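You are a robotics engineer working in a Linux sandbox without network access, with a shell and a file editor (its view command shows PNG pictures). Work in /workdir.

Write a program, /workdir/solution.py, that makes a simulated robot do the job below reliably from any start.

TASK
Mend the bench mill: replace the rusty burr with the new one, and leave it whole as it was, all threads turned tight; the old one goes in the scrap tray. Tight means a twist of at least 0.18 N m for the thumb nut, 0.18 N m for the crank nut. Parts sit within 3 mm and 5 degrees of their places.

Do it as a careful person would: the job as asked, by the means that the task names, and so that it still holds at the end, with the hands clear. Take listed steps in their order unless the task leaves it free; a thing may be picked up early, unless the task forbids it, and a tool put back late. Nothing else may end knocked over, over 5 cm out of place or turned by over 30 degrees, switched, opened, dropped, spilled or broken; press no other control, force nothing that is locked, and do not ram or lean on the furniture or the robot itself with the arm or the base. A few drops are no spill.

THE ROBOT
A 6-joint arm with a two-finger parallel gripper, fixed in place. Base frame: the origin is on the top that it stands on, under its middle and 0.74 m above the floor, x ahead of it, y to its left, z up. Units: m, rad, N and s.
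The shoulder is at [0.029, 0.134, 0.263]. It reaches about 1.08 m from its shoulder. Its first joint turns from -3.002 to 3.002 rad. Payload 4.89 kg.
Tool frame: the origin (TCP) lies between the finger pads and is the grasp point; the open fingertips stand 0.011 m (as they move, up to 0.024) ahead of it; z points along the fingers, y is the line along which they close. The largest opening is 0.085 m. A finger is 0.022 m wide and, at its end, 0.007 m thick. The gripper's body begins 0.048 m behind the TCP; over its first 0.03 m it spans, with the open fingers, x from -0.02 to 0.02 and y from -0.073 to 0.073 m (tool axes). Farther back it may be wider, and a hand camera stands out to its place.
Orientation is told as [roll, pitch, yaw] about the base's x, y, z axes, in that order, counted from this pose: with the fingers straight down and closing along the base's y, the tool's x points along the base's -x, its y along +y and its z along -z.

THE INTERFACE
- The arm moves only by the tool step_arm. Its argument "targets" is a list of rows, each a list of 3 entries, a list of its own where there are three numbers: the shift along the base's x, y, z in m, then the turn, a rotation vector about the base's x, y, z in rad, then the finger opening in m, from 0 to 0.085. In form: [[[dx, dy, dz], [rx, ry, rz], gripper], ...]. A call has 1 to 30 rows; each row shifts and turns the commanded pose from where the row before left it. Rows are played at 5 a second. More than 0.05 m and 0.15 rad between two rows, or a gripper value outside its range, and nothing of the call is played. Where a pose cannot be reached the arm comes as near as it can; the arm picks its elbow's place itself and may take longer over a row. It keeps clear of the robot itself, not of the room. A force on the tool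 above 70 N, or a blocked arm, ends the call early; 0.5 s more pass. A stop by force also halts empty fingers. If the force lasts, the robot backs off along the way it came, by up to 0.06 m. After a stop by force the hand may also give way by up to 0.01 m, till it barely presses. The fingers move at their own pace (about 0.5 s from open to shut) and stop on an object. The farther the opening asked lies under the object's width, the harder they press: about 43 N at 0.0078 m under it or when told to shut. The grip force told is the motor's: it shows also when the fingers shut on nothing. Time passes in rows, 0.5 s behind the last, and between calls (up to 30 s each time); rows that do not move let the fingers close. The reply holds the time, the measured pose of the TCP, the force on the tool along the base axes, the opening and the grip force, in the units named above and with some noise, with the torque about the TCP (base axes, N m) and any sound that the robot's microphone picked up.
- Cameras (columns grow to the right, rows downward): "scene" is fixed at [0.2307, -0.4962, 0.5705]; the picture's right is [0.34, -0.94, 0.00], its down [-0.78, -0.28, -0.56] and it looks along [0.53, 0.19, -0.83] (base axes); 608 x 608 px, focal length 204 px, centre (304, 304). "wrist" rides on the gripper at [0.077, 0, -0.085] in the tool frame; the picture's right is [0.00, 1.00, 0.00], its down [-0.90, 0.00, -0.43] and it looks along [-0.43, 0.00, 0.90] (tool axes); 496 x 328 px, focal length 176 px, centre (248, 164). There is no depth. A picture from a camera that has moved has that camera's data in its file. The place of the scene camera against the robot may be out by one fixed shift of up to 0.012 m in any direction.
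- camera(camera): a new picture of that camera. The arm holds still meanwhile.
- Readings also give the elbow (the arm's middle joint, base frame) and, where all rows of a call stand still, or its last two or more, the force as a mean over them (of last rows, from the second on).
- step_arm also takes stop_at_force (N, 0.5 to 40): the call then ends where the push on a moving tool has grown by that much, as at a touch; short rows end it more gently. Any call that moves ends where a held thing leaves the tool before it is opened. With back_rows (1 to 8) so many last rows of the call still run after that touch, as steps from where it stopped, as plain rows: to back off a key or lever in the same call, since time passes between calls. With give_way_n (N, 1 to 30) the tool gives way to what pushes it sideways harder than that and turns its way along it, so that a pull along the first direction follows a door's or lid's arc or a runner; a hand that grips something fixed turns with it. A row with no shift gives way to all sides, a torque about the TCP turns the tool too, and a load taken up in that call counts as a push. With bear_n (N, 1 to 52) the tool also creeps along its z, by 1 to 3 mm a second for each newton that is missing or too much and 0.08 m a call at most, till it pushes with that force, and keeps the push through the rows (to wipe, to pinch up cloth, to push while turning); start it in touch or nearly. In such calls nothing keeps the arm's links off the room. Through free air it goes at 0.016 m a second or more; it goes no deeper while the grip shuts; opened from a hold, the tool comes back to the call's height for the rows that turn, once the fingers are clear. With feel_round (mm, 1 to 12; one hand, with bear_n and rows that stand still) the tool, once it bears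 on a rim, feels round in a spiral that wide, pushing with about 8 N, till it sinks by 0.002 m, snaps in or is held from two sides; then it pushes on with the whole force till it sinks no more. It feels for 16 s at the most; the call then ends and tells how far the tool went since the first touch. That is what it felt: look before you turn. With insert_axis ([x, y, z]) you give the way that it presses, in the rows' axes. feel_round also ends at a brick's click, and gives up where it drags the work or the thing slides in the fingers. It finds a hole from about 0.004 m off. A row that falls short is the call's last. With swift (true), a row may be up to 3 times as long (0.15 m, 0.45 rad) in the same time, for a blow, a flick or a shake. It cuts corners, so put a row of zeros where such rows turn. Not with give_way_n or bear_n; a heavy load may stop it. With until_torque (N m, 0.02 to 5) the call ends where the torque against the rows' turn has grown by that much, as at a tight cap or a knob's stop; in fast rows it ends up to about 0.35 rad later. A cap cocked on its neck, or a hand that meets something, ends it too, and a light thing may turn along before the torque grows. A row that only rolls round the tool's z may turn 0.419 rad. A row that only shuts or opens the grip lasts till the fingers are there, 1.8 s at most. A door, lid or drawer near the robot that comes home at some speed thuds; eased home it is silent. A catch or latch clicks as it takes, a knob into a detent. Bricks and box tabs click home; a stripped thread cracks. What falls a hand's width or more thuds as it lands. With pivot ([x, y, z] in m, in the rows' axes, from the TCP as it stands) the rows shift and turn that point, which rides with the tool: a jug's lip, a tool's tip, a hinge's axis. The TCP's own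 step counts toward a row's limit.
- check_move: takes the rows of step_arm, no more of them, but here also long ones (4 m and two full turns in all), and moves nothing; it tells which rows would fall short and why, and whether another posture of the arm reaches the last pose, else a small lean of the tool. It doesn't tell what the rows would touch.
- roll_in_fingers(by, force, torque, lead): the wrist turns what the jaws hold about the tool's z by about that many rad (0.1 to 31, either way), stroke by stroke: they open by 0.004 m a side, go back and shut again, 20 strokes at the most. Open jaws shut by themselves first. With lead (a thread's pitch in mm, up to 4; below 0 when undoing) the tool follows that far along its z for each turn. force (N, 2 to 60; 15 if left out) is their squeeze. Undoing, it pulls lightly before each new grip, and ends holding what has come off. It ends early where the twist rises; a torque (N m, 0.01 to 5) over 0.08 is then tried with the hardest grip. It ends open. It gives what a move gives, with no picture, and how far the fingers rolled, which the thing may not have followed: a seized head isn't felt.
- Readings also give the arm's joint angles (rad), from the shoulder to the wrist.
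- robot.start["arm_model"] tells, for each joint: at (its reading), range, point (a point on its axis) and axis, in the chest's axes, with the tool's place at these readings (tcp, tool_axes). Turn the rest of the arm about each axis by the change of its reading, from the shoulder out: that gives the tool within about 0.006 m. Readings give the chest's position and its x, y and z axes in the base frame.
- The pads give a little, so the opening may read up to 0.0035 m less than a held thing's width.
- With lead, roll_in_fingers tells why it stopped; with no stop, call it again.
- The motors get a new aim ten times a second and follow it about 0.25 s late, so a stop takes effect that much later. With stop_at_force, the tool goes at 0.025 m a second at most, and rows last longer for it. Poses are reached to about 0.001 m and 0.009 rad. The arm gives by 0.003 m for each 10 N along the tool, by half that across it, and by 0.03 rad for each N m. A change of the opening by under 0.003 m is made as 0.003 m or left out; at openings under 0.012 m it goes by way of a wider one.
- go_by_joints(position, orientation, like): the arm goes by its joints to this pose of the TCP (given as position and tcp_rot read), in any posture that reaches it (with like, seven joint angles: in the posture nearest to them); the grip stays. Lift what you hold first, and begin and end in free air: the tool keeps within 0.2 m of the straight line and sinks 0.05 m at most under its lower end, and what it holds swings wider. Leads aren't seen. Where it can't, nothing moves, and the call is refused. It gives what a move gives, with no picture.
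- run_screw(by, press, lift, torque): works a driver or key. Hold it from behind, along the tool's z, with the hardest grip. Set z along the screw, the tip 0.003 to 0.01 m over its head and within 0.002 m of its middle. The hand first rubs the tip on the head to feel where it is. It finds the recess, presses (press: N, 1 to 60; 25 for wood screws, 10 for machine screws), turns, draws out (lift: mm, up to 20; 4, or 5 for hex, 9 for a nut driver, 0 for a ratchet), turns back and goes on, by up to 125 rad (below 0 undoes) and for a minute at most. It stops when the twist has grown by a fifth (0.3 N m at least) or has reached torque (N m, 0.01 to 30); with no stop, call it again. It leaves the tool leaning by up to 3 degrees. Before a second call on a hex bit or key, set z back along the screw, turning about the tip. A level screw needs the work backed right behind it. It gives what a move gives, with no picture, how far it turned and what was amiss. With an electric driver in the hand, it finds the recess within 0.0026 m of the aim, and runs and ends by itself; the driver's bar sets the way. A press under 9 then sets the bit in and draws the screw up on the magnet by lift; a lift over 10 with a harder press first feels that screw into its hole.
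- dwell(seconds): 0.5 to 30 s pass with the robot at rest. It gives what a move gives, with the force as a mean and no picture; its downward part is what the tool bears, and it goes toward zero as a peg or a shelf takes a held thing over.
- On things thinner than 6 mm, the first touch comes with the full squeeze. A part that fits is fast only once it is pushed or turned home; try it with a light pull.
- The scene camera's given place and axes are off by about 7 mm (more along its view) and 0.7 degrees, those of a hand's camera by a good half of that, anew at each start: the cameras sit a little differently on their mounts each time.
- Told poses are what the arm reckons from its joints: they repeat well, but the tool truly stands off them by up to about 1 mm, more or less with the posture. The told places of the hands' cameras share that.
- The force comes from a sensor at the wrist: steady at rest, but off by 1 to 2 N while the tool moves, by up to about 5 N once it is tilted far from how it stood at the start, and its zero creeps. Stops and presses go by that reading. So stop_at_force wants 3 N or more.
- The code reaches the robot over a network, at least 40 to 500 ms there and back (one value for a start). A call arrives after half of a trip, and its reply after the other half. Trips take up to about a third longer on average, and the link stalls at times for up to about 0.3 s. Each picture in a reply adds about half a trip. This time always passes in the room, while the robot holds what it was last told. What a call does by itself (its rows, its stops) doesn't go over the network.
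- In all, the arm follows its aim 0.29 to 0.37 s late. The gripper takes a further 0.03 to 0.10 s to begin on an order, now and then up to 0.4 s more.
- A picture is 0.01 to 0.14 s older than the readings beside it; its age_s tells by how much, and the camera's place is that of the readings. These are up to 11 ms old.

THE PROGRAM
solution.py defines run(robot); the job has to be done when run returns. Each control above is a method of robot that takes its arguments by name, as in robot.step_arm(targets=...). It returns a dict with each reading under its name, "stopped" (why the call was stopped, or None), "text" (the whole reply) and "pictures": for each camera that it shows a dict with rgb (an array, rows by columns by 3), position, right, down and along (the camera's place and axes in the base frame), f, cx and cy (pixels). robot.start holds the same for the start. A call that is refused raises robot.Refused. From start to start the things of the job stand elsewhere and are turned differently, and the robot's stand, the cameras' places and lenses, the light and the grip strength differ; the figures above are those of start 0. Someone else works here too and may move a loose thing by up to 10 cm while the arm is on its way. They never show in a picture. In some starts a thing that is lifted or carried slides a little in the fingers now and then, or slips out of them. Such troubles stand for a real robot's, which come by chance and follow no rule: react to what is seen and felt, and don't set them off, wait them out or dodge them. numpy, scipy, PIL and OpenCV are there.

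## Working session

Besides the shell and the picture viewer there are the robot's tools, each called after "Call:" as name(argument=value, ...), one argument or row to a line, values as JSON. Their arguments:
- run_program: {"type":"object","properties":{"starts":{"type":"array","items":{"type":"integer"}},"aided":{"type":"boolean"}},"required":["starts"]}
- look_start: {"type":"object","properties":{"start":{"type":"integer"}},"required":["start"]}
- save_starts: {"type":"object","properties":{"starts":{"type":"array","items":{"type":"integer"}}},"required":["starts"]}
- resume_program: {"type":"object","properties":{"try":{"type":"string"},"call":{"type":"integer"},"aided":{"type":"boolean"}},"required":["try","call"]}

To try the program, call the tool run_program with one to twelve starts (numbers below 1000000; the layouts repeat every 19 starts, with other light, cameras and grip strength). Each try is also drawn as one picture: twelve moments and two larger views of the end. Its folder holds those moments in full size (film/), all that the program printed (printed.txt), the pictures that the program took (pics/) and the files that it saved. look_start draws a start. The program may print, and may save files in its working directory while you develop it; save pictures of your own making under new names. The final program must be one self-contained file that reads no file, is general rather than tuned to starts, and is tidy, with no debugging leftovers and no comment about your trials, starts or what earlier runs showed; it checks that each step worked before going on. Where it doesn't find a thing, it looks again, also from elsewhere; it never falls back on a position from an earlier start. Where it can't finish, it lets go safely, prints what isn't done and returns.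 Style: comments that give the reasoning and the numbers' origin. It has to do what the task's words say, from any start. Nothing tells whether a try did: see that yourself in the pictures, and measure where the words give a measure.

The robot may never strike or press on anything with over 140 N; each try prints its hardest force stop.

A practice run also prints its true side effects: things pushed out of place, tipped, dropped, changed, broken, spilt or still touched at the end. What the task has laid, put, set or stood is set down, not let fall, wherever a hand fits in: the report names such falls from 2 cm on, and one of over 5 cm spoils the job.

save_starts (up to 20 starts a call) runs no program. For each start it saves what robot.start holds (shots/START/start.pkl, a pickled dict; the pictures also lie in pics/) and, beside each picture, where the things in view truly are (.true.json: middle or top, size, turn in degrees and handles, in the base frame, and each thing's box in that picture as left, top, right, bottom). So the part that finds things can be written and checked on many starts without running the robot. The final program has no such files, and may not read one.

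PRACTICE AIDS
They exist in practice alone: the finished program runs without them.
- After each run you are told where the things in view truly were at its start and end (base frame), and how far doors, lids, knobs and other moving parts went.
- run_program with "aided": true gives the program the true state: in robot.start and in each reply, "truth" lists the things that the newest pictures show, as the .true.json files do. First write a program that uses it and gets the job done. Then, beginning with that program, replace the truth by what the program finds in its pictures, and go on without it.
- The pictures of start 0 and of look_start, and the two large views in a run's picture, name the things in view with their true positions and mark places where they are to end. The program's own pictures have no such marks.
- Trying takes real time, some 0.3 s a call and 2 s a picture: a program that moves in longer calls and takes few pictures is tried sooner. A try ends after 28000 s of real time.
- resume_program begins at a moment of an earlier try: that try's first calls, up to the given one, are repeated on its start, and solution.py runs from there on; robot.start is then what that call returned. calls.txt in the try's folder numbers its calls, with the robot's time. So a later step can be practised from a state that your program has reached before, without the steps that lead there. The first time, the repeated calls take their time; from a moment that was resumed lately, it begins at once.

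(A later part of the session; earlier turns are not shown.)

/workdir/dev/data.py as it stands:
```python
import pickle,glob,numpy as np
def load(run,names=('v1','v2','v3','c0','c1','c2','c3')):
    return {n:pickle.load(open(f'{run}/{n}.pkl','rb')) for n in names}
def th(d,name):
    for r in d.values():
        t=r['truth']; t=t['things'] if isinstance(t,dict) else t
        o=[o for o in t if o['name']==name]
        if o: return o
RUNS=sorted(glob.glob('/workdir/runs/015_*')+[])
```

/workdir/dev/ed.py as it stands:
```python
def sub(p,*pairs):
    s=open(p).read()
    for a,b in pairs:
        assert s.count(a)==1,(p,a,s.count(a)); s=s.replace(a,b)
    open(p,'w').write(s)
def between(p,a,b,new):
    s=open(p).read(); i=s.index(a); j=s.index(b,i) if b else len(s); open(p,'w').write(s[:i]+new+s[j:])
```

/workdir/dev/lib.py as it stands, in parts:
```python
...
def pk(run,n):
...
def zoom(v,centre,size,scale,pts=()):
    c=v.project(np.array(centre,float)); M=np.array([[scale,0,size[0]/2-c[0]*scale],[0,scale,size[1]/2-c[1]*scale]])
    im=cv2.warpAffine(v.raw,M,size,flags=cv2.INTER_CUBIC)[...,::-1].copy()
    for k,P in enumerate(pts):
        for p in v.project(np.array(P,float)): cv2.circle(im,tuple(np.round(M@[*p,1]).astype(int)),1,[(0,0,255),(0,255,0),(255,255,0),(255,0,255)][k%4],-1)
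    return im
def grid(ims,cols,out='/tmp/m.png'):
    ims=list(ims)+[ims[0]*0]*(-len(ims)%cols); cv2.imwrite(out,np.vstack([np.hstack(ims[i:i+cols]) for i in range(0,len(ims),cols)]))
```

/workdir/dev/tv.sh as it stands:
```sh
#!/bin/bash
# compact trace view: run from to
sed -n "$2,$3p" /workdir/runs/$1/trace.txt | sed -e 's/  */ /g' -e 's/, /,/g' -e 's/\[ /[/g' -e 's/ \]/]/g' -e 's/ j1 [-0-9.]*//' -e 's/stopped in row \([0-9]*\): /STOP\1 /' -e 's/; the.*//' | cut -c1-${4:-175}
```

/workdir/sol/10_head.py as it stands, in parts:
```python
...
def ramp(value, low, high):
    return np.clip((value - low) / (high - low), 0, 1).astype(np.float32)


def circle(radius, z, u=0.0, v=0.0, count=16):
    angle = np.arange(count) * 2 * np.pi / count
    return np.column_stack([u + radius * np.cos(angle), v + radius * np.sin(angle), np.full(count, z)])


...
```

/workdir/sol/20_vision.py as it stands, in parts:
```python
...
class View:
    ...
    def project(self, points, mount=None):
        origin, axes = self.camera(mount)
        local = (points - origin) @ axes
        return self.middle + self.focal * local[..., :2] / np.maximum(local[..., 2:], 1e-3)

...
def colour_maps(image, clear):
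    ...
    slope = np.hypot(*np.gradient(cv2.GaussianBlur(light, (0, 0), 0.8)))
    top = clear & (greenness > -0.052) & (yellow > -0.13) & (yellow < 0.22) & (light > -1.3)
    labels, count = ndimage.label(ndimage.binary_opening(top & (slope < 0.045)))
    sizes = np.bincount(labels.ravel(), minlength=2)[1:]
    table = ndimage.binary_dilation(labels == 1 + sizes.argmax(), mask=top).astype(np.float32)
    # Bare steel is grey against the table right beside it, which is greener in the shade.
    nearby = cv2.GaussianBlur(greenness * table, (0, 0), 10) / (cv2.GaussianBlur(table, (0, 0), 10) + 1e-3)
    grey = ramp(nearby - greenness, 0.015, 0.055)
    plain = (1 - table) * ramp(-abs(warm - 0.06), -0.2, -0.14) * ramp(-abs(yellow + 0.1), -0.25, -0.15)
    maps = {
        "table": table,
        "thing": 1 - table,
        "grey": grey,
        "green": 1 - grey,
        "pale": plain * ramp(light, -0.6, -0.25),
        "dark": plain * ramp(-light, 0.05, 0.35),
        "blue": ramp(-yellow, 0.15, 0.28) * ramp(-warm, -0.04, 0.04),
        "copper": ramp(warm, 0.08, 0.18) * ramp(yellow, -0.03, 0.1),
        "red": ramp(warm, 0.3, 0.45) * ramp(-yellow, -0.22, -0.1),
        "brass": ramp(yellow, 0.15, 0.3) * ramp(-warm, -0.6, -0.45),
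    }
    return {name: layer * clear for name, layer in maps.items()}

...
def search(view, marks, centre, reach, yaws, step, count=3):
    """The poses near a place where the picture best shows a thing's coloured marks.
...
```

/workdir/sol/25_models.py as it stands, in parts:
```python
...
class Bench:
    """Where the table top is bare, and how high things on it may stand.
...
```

View /tmp/m.png

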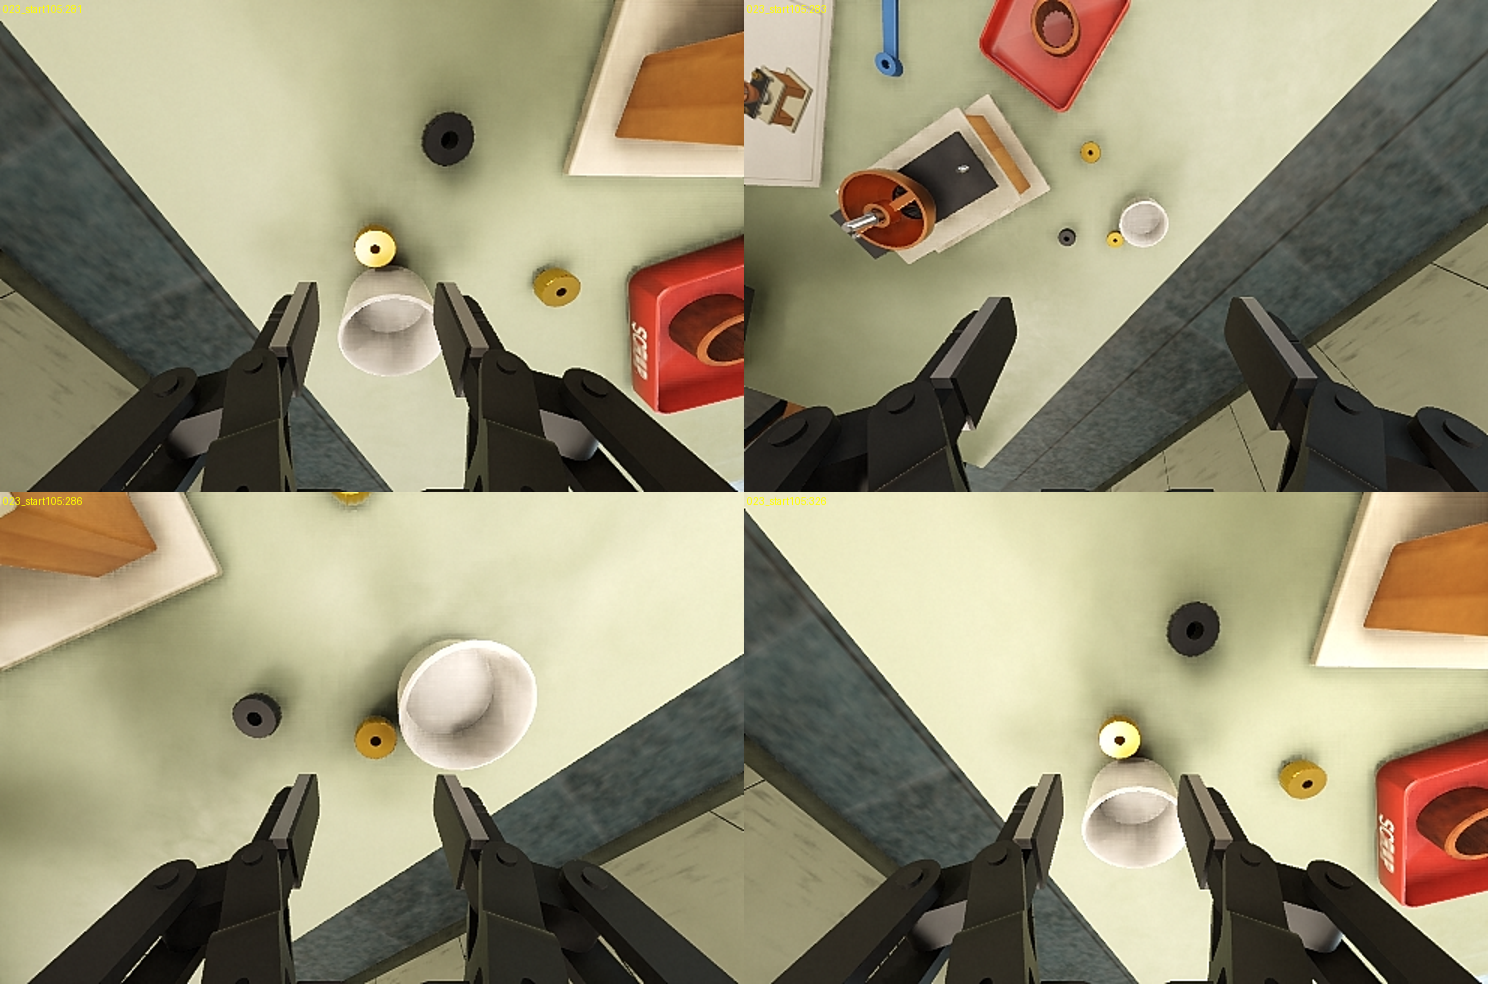

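```bash
cd /workdir; cat dev/lib.py; R=023_start105; ls runs/$R/*.pkl | head -12; dev/tv.sh $R 1 30 200
```

```text
import sys; sys.path.insert(0,'/workdir/dev')
from data import *
import glob
for f in sorted(glob.glob('/workdir/sol/[0-8]*.py')): exec(compile(open(f).read(),f,'exec'))
np.set_printoptions(precision=2,suppress=True,linewidth=220)
def overlay(view,solids,pose,scale=4,box=None):
    im=cv2.resize(np.clip(view.image,0,255).astype(np.uint8),None,fx=scale,fy=scale,interpolation=cv2.INTER_CUBIC)[...,::-1].copy()
    allp=[]
    for i,pts,px,ac in visible_edges(view,solids,pose):
        seen,st=nearest_edges(view,px,ac,1.5); allp.append(px)
        for a,b,s in zip(px,seen,st):
            cv2.circle(im,tuple(np.round((a+.5)*scale-.5).astype(int)),1,(0,0,255),-1)
            if s>.1: cv2.circle(im,tuple(np.round((b+.5)*scale-.5).astype(int)),0,(255,255,0),-1)
    if box:
        c=(np.vstack(allp).min(0)+np.vstack(allp).max(0))/2*scale; im=cv2.getRectSubPix(im,box,tuple(map(float,c)))
    return im
def covers_from(pic,w=0.085):
    # tool frame from the nominal mount
    A=np.array([pic['right'],pic['down'],pic['along']]).T; M=np.array([[0,1,0],[-.902,0,-.431],[-.431,0,.902]]).T
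    R=A@M.T; p=np.array(pic['position'])-R@[0.077,0,-0.085]
    tip=np.interp(w,[0.026,0.05,0.076,0.085],[0.0237,0.0208,0.0142,0.0107])
    out=[]
    for s in(-1,1):
        out.append(np.vstack([lattice([-.012,.012],[s*w/2,s*(w/2+.009)],[tip]),lattice([-.02,.02],[s*(w/2-.004),s*(w/2+.032)],[tip-.05]),lattice([-.02,.02],[s*.01,s*.07],[-.08])])@R.T+p)
    out.append(lattice([-.02,.025],[-.04,.04],[-.048,-.08])@R.T+p)
    return out
def pk(run,n):
    d=pickle.load(open(f'/workdir/runs/{run}/p{n:04d}.pkl','rb')); a=d['arm']
    hand=[from_tool(p,np.array(a['position']),Rotation.from_euler('xyz',a['tcp_rot'])) for p in hand_shape(a['width'])[:3]]
    R=Rotation.from_euler('xyz',a['tcp_rot'])
    if 'eye' not in d:
        p0=pickle.load(open(f'/workdir/runs/{run}/p0002.pkl','rb')); q=p0['pictures']['wrist']; R0=Rotation.from_euler('xyz',p0['arm']['tcp_rot'])
        d['eye']=(R0.inv().apply(np.array(q['position'])-p0['arm']['position']),(R0.inv()*Rotation.from_matrix(np.array([q['right'],q['down'],q['along']]).T)).as_rotvec())
    v=View(d['pictures']['wrist'],a['position']+R.apply(d['eye'][0]),(R*Rotation.from_rotvec(d['eye'][1])).as_matrix(),d['mount'],hand); t=d.get('truth') or []; t=t['things'] if isinstance(t,dict) else t
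    v.truth=t; v.arm=a; v.raw=np.asarray(d['pictures']['wrist']['rgb'],np.uint8); return v
def zoom(v,centre,size,scale,pts=()):
    c=v.project(np.array(centre,float)); M=np.array([[scale,0,size[0]/2-c[0]*scale],[0,scale,size[1]/2-c[1]*scale]])
    im=cv2.warpAffine(v.raw,M,size,flags=cv2.INTER_CUBIC)[...,::-1].copy()
    for k,P in enumerate(pts):
        for p in v.project(np.array(P,float)): cv2.circle(im,tuple(np.round(M@[*p,1]).astype(int)),1,[(0,0,255),(0,255,0),(255,255,0),(255,0,255)][k%4],-1)
    return im
def grid(ims,cols,out='/tmp/m.png'):
    ims=list(ims)+[ims[0]*0]*(-len(ims)%cols); cv2.imwrite(out,np.vstack([np.hstack(ims[i:i+cols]) for i in range(0,len(ims),cols)]))
runs/023_start105/p0002.pkl
runs/023_start105/p0004.pkl
runs/023_start105/p0006.pkl
runs/023_start105/p0008.pkl
runs/023_start105/p0010.pkl
runs/023_start105/p0012.pkl
runs/023_start105/p0014.pkl
runs/023_start105/p0016.pkl
runs/023_start105/p0053.pkl
runs/023_start105/p0066.pkl
runs/023_start105/p0133.pkl
runs/023_start105/p0202.pkl
== survey
#1 5.4 go<travel [579.4 0.2 449.9] [-0.002,0.0,0.0] F [-0.4,-1.1,0.2] Mz 0.01 w 0.0853 
#2 PIC survey<persist
 search spot_mill<survey [(0.69,[420.0,-376.0,335.0]),(0.44,[480.0,-316.0,115.0])]
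 fit spot_mill<survey [420. -376. 335.] -> [418.14 -377.66 335.01] 0.60 
#3 10.9 go<travel [580.2 -13.6 450.2] [0.0,0.0,-1.986] F [-0.1,-0.1,0.1] Mz 0.0 w 0.0853 
#4 PIC survey<persist
#5 15.0 go<travel [417.5 -377.6 450.] [-0.005,0.004,-2.791] F [-0.1,-0.1,0.2] Mz 0.01 w 0.0853 
#6 PIC survey<persist
 search spot_mill<survey [(0.87,[430.0,-362.0,335.0]),(0.32,[454.0,-362.0,350.0])]
 fit spot_mill<survey [430.1 -361.7 335.] -> [431.95 -363.42 335.14] 0.88 
#7 18.4 go<travel [431.5 -362.9 250.1] [-0.005,0.004,-2.791] F [-0.1,-0.7,0.1] Mz 0.02 w 0.0853 
#8 PIC survey<persist
#9 20.7 survey<persist [431.7 -362.9 250.3] [0.002,0.002,-1.222] F [-0.2,-0.8,0.7] Mz 0.01 w 0.0853 
#10 PIC survey<persist
#11 23.1 survey<persist [431.7 -362.9 250.2] [-0.005,-0.002,0.351] F [-0.9,-0.5,0.4] Mz 0.01 w 0.0853 
#12 PIC survey<persist
#13 25.4 survey<persist [431.7 -362.7 250.] [-0.002,-0.002,1.918] F [0.0,-0.6,0.4] Mz 0.03 w 0.0853 
#14 PIC survey<persist
 fit survey<persist [431.9 -363.4 335.1] -> [427.05 -364.65 335.05] 0.92 [-1.1 1.2 14.3 0.5 0.1 0.8]
 search survey<persist [(1.0,[647.0,-380.0,0.0])]
 search survey<persist [(0.57,[647.0,-380.0,0.0])]
 search survey<persist [(0.65,[622.0,-385.0,0.0])]
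 search survey<persist [(0.32,[597.0,-385.0,0.0])]
 search survey<persist [(0.89,[652.0,-380.0,0.0])]
 search survey<persist [(0.79,[647.0,-380.0,0.0])]
 search survey<persist [(0.92,[652.0,-385.0,0.0])]
 search survey<persist [(0.65,[871.0,-29.0,0.0])]
 search survey<persist [(0.65,[765.0,-41.0,0.0])]
 search survey<persist [(0.83,[209.0,-545.0,0.0])]
```

```bash
cd /workdir; cat > /tmp/b.py <<'P'
exec(open('/workdir/dev/lib.py').read())
R='023_start105'
vs=[pk(R,n) for n in (2,4,6,8,10,12,14)]
m=pk(R,16).mount
for v in vs: v.mount=m
ims=[]
for v in vs:
    a=v.raw[...,::-1].copy(); b=a.copy(); b[v.maps['table']>0.9]//=2
    for p in v.project(circle(0.03,0,0.49,-0.62)): cv2.circle(b,tuple(np.round(p).astype(int)),1,(0,0,255),-1)
    ims.append(b)
b=Bench(vs,np.array([0.427,-0.365]))
im=np.dstack([b.bare*120,np.clip(b.fixed*2000,0,255),b.bare*120]).astype(np.uint8)
im=cv2.resize(im,(328,328),interpolation=cv2.INTER_NEAREST); ims.append(np.hstack([im,np.zeros((328,168,3),np.uint8)]))
grid(ims,3)
P
python3 /tmp/b.py
```

```text
(no output)
```

View /tmp/m.png

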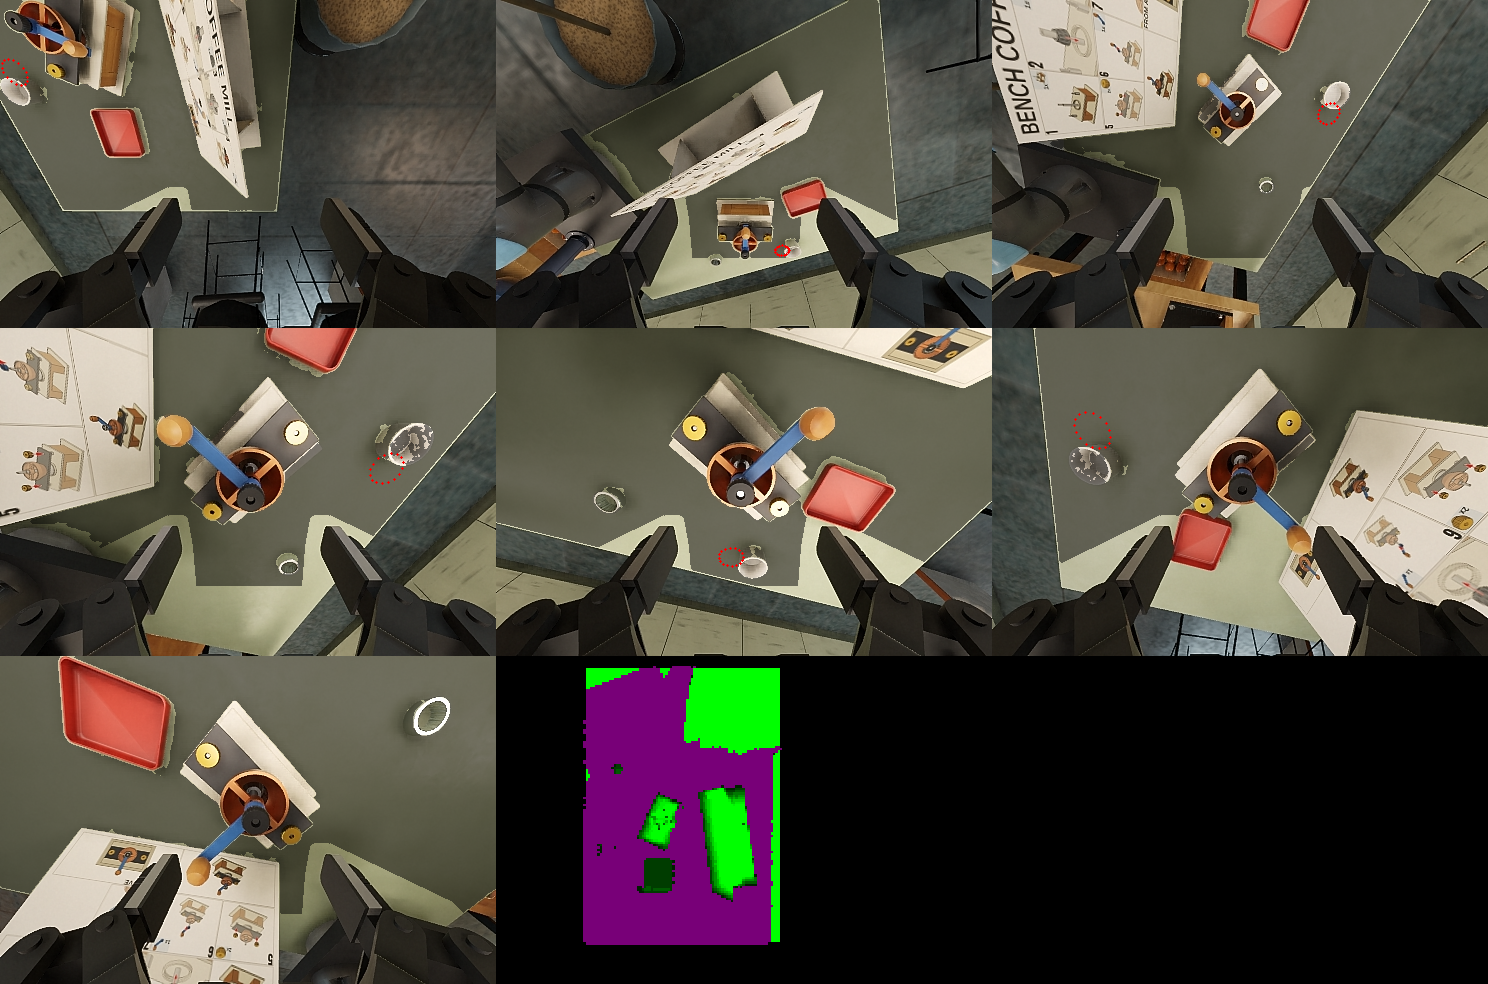

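```bash
cd /workdir; ls -d runs/0{16,17,18,20,23}* ; cat > /tmp/b.py <<'P'
exec(open('/workdir/dev/lib.py').read())
R='023_start105'
vs=[pk(R,n) for n in (2,6,8,10,12)]
m=pk(R,16).mount
ims=[]
for v in vs:
    v.mount=m
    c=v.project(np.array([0.53,-0.61,0.02]))
    logs=np.log(v.image+4); t=v.maps['table']>0.9; logs-=np.median(logs[t],0); r,g,b=np.moveaxis(logs,-1,0)
    gr=0.35*(g-b)-0.65*(r-g); li=logs.mean(-1)
    def crop(a): 
        a=np.clip(a,0,255).astype(np.uint8)
        if a.ndim==2: a=np.dstack([a]*3)
        return cv2.resize(cv2.getRectSubPix(a,(80,80),tuple(map(float,c))),(240,240),interpolation=cv2.INTER_NEAREST)
    ims+= [crop(v.raw[...,::-1]),crop(v.maps['table']*255),crop(v.maps['grey']*255),crop(128+gr*1500),crop(128+li*300)]
grid(ims,5)
P
python3 /tmp/b.py
```

```text
runs/016_start8
runs/017_start20
runs/017_start24
runs/018_start41
runs/018_start46
runs/018_start47
runs/018_start53
runs/020_start41
runs/020_start46
runs/020_start47
runs/020_start53
runs/023_start100
runs/023_start101
runs/023_start102
runs/023_start105
```

View /tmp/m.png

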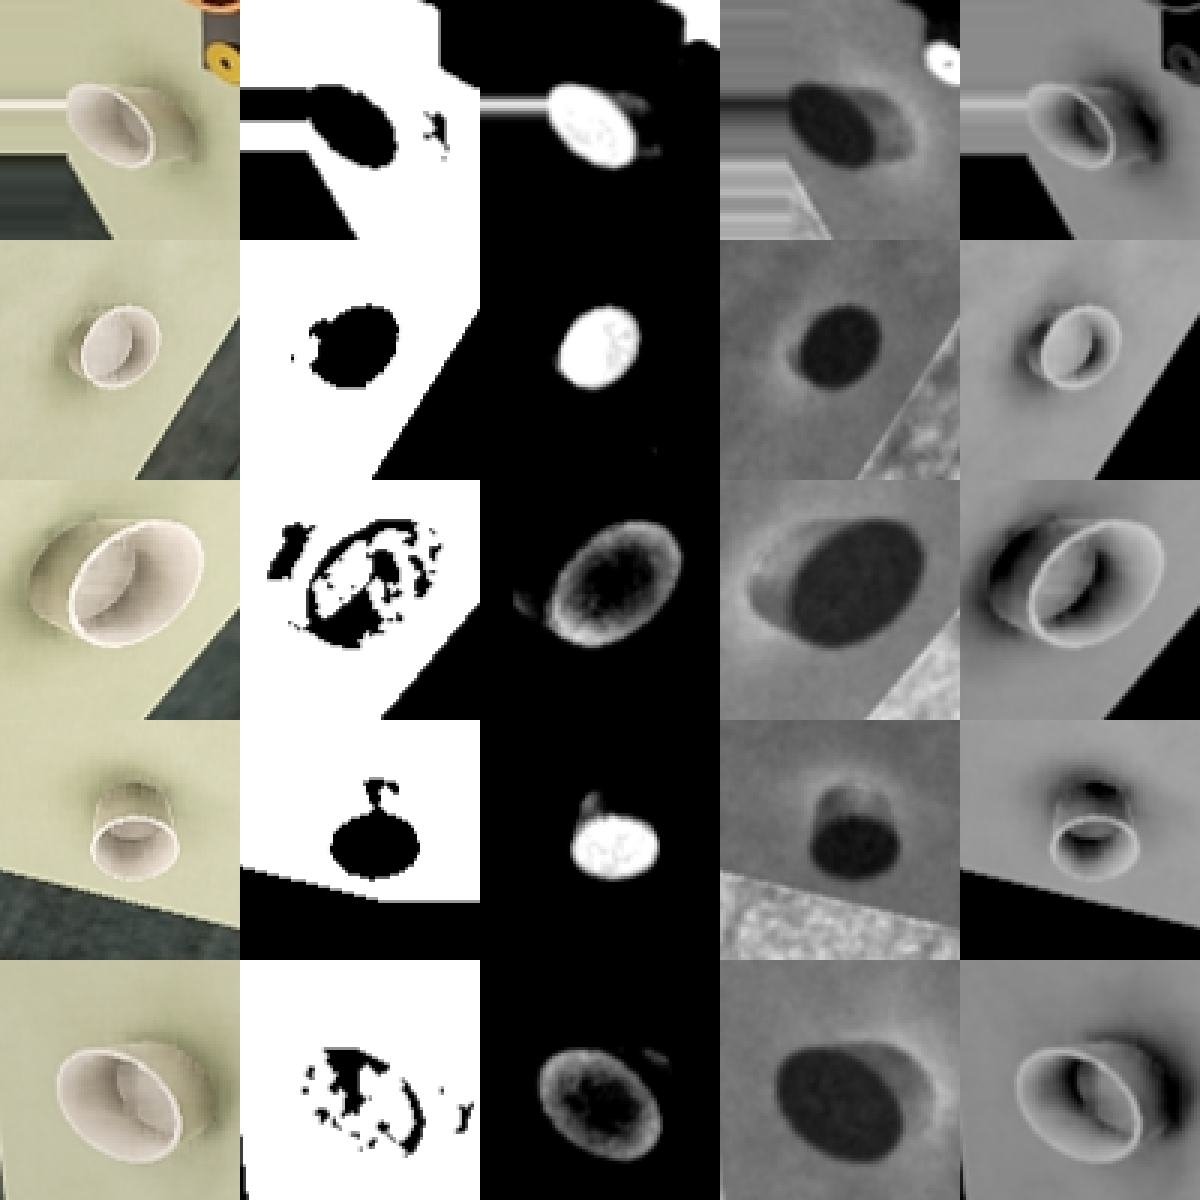

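```bash
cd /workdir; python3 - <<'P'
exec(open('dev/ed.py').read())
sub('sol/20_vision.py',
('''        "pale": plain''','''        "white": white,
        "not white": table * (1 - white),
        "pale": plain'''),
('''    plain = (1 - table)''','''    white = ramp(-greenness, 0.02, 0.04) * ramp(light, -0.7, -0.4) * ramp(-abs(warm), -0.25, -0.18)
    plain = (1 - table)'''))
P
cat > /tmp/b.py <<'P'
exec(open('/workdir/dev/lib.py').read())
import os,re
CUP_MARKS=[("white",np.vstack([circle(0.024,0.038),circle(0.012,0.038,count=8)])),("not white",circle(0.046,0.038))]
ims=[]
for R in sorted(os.listdir('/workdir/runs')):
    if R[:3] not in('016','017','018','020','023'): continue
    L=open(f'/workdir/runs/{R}/trace.txt').read().split('\n')
    ns=[int(l.split()[0][1:]) for l in L if 'PIC survey' in l]
    nxt=[int(l.split()[0][1:]) for l in L if 'PIC hover' in l][0]
    vs=[pk(R,n) for n in ns]; m=pk(R,nxt).mount
    for v in vs: v.mount=m
    c=np.array(vs[-1].arm['position'][:2])
    f=[search(v,CUP_MARKS,c,0.6,[0],0.004,2) for v in vs]
    tr=[o['centre'] for v in vs for o in v.truth if 'cup' in o['name']]
    print(R,tr[:1],' '.join('%.2f(%d,%d)/%.2f'%(a[0][0],*(a[0][1][:2]*1e3),a[1][0]) for a in f))
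    k=int(np.argmax([a[0][0] for a in f])); p=f[k][0][1]
    ims.append(zoom(vs[k],[*p[:2],0.038],(200,200),3,[circle(0.033,0.038,*p[:2])]))
grid(ims,5)
P
python3 /tmp/b.py
```

```text
Traceback (most recent call last):
  File "/tmp/b.py", line 7, in <module>
    L=open(f'/workdir/runs/{R}/trace.txt').read().split('\n')
      ~~~~^^^^^^^^^^^^^^^^^^^^^^^^^^^^^^^^
FileNotFoundError: [Errno 2] No such file or directory: '/workdir/runs/016_start8/trace.txt'
```

View /tmp/m.png

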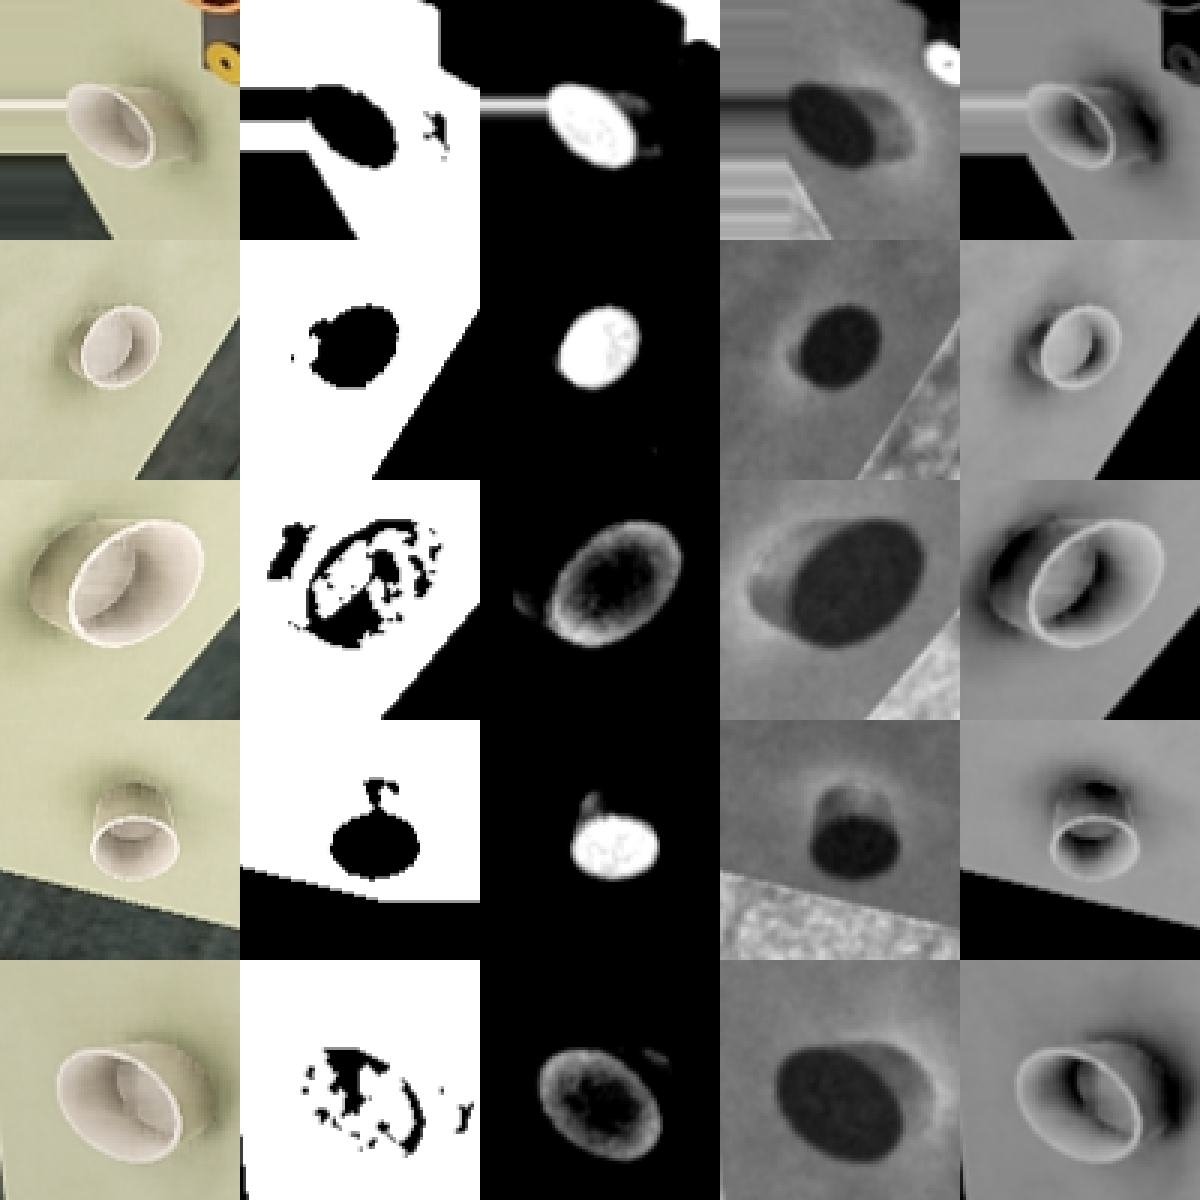

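```bash
cd /workdir; sed -i "s/if R\[:3\] not in('016','017','018','020','023'): continue/if R[:3]<'010' or R[:3] in('021','022') or not os.path.exists(f'\/workdir\/runs\/{R}\/trace.txt'): continue/; s/    nxt=\(.*\)\[0\]$/    nxt=\1\n    if not nxt or not ns: continue\n    nxt=nxt[0]/" /tmp/b.py; python3 /tmp/b.py
```

```text
017_start20 [[0.587, -0.545, 0.019]] 0.97(586,-545)/0.70 0.78(890,-65)/0.76 1.00(586,-541)/0.72 0.92(586,-545)/0.75 0.92(590,-545)/0.76 0.98(582,-537)/0.74 0.68(558,-385)/0.66
017_start24 [[0.587, -0.595, 0.019]] 0.95(593,-595)/0.77 0.74(460,-55)/0.74 0.98(585,-591)/0.74 0.70(493,-211)/0.66 0.74(533,-311)/0.65 0.71(400,-367)/0.56 0.70(433,-439)/0.67
018_start41 [[0.637, -0.545, 0.019]] 0.93(637,-544)/0.74 0.78(573,-216)/0.71 0.87(633,-544)/0.75 0.97(637,-544)/0.71 0.95(637,-544)/0.71 0.99(633,-544)/0.72 0.72(609,-440)/0.71
018_start46 [[0.537, -0.545, 0.019]] 0.94(540,-542)/0.78 1.00(536,-538)/0.76 0.79(540,-538)/0.74 1.00(536,-542)/0.68 0.99(536,-542)/0.71 0.70(444,-282)/0.69 0.73(348,-390)/0.68 0.73(404,-446)/0.68
018_start47 [[0.537, -0.545, 0.019]] 0.99(539,-546)/0.72 0.99(535,-542)/0.73 0.73(387,-9)/0.71 0.74(471,-117)/0.73 0.72(407,-406)/0.64 0.89(531,-542)/0.73 0.83(539,-546)/0.79 0.88(527,-538)/0.72
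018_start53 [[0.487, -0.545, 0.019]] 1.00(482,-544)/0.66 0.98(486,-540)/0.75 0.80(798,-68)/0.72 0.81(478,-540)/0.70 0.68(406,-361)/0.65 0.78(490,-540)/0.75 0.72(302,-116)/0.65 1.00(482,-540)/0.73
020_start41 [[0.637, -0.545, 0.019]] 0.93(637,-544)/0.74 0.77(573,-216)/0.71 0.86(637,-544)/0.74 0.97(637,-544)/0.71 0.95(637,-544)/0.70 0.96(633,-540)/0.71 0.72(609,-440)/0.71
020_start46 [[0.537, -0.545, 0.019]] 0.95(540,-542)/0.77 0.99(536,-538)/0.75 0.78(540,-538)/0.72 1.00(540,-542)/0.72 1.00(536,-542)/0.70 0.70(444,-282)/0.71 0.73(348,-390)/0.70 0.70(404,-450)/0.69
020_start47 [[0.537, -0.545, 0.019]] 1.00(538,-545)/0.70 0.96(538,-541)/0.73 0.76(386,-9)/0.70 0.73(471,-117)/0.72 0.74(411,-405)/0.65 0.89(534,-545)/0.73 0.81(538,-545)/0.75 0.82(526,-537)/0.72
020_start53 [[0.487, -0.545, 0.019]] 1.00(483,-543)/0.71 0.97(487,-543)/0.74 0.77(803,-67)/0.72 0.79(479,-539)/0.70 0.70(407,-363)/0.65 0.76(491,-539)/0.75 0.72(303,-119)/0.66 0.97(483,-543)/0.74
023_start100 [] 0.99(590,-596)/0.77 0.74(786,43)/0.73 0.96(586,-592)/0.72 0.74(494,-216)/0.71 0.73(530,-308)/0.66 0.75(398,-368)/0.73 0.72(430,-440)/0.72
023_start101 [] 0.96(636,-547)/0.74 0.79(632,-507)/0.74 0.89(632,-539)/0.74 0.98(632,-543)/0.75 0.92(636,-547)/0.79 0.89(636,-547)/0.80 0.73(548,-399)/0.61
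023_start102 [] 1.00(538,-590)/0.74 0.77(530,-582)/0.74 0.90(530,-590)/0.69 0.73(510,-442)/0.66 0.98(538,-594)/0.73 0.94(538,-594)/0.73 0.96(538,-594)/0.71
023_start105 [] 0.91(535,-590)/0.75 0.79(739,-74)/0.74 0.99(535,-594)/0.75 1.00(535,-598)/0.75 0.97(539,-594)/0.72 1.00(535,-598)/0.70 0.73(475,-430)/0.71
```

View /tmp/m.png

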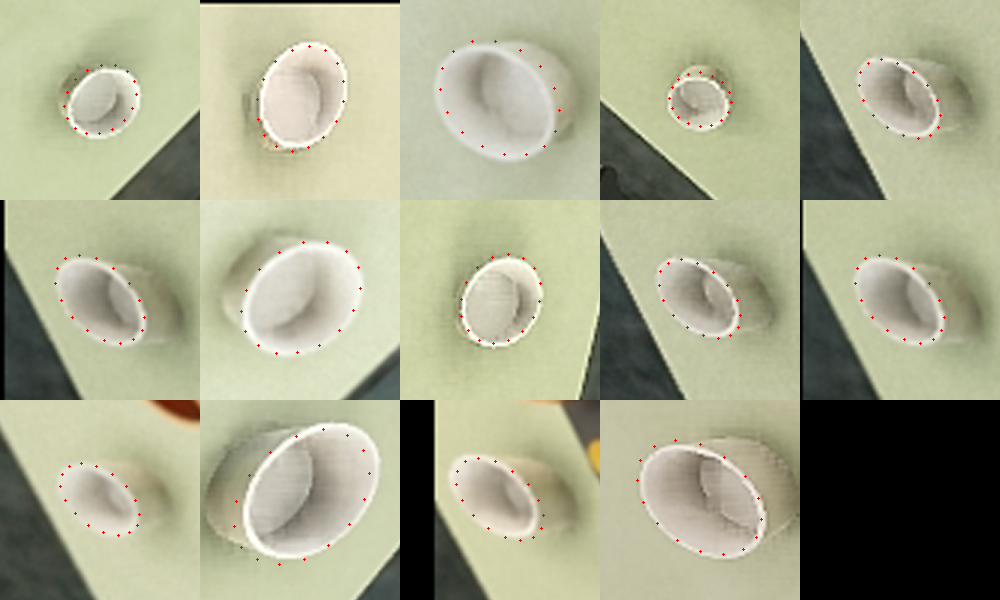

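```bash
cd /workdir; grep -n "held thing left" runs/*/trace.txt | cut -c1-200; dev/tv.sh 017_start20 1 2000 150 | grep -B4 -A1 "held thing left" | grep -v "fit \|search" ; grep -h "set_down<park" runs/0{17,18,20,23}*/trace.txt | awk '{print $7,$6,$5}' | tr -d ']' | awk '{printf "%s ", ($1 ~ /^[0-9.]+$/)?$1:$2}'
```

```text
runs/017_start20/trace.txt:189:#162 450.7 go<travel [ 320.4 -144.1  104.1] [0.002, -0.002, 1.12] F [-0.4, 0.6, 0.6] Mz -0.02 w 0.0664 j1 -0.972  stopped in row 17: the held thing left the tool; the co
runs/017_start20/trace.txt:456:#404 908.9 go<travel [ 482.1 -165.4  218.1] [-0.002, 0.0, -2.649] F [-0.5, -0.1, 0.0] Mz -0.01 w 0.0124 j1 -0.674  stopped in row 7: the held thing left the tool; the co
runs/023_start105/trace.txt:311:#257 668.3 go<travel [ 727.1 -244.1  192.7] [-0.002, -0.002, -0.021] F [-0.5, -0.4, 0.2] Mz -0.02 w 0.066 j1 -0.539  stopped in row 4: the held thing left the tool; the
#158 443.4 grasp<take_off [501.1 -324.3 147.4] [-0.003,-0.001,-0.168] F [-0.8,-3.6,0.6] Mz -0.01 w 0.076 
#159 445.6 feel_to<feel_to [500.8 -323. 177.] [0.0,0.0,-0.166] F [-1.3,0.2,-3.7] Mz -0.03 w 0.076 stop_at_force 
#160 446.6 go<go_height [500.9 -322.9 239.] [0.0,0.002,-0.166] F [-0.6,-0.3,-4.3] Mz -0.03 w 0.076 
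#162 450.7 go<travel [320.4 -144.1 104.1] [0.002,-0.002,1.12] F [-0.4,0.6,0.6] Mz -0.02 w 0.0664 STOP17 the held thing left the tool
!! TROUBLE the hopper slipped out of the fingers
--
#400 903.1 go<pick [481.5 -162.9 55.3] [-0.002,-0.002,-2.705] F [-1.0,0.5,0.4] Mz -0.01 w 0.0373 
#401 903.9 go<go_height [481.7 -162.9 50.1] [-0.002,-0.002,-2.705] F [0.2,0.5,1.1] Mz 0.0 w 0.0373 
#402 906.0 feel_to<feel_to [481.5 -162.9 24.8] [-0.002,-0.002,-2.705] F [-0.6,-0.3,0.2] Mz 0.0 w 0.0373 stop_at_force 
#403 907.0 grasp<pick [481.5 -162.9 24.9] [-0.002,-0.002,-2.705] F [-0.6,-0.2,0.3] Mz -0.01 w 0.022 
#404 908.9 go<travel [482.1 -165.4 218.1] [-0.002,0.0,-2.649] F [-0.5,-0.1,0.0] Mz -0.01 w 0.0124 STOP7 the held thing left the tool
!! TROUBLE the crank slipped out of the fingers
26.7 24.3 27.6 28. 24.8 26.7 24.4 27.8 28.5 49.2 24.8 25. 25. 26. 24.3 28.2 27.9 48.4 26.6 23.9 27.7 28. 49.5 26. 24.3 27.9 27.5 49.2 26.6 24.6 25.9 28.4 48.7 26.5 25.5 27.6 27.8 48.5 26.2 25.9 27.3 27.4 49.4 26.4 25.9 28.4 26.9 49.4 26.4 25.6 27.8 28. 48.8 26.3 25.1 28.1 28.5 48.9 26.2 25.3 28.3 27.7 48.4 26.5 25.8 28.2 28. 49.2 26.6 26.1 35.9 27.9 48.8 
```

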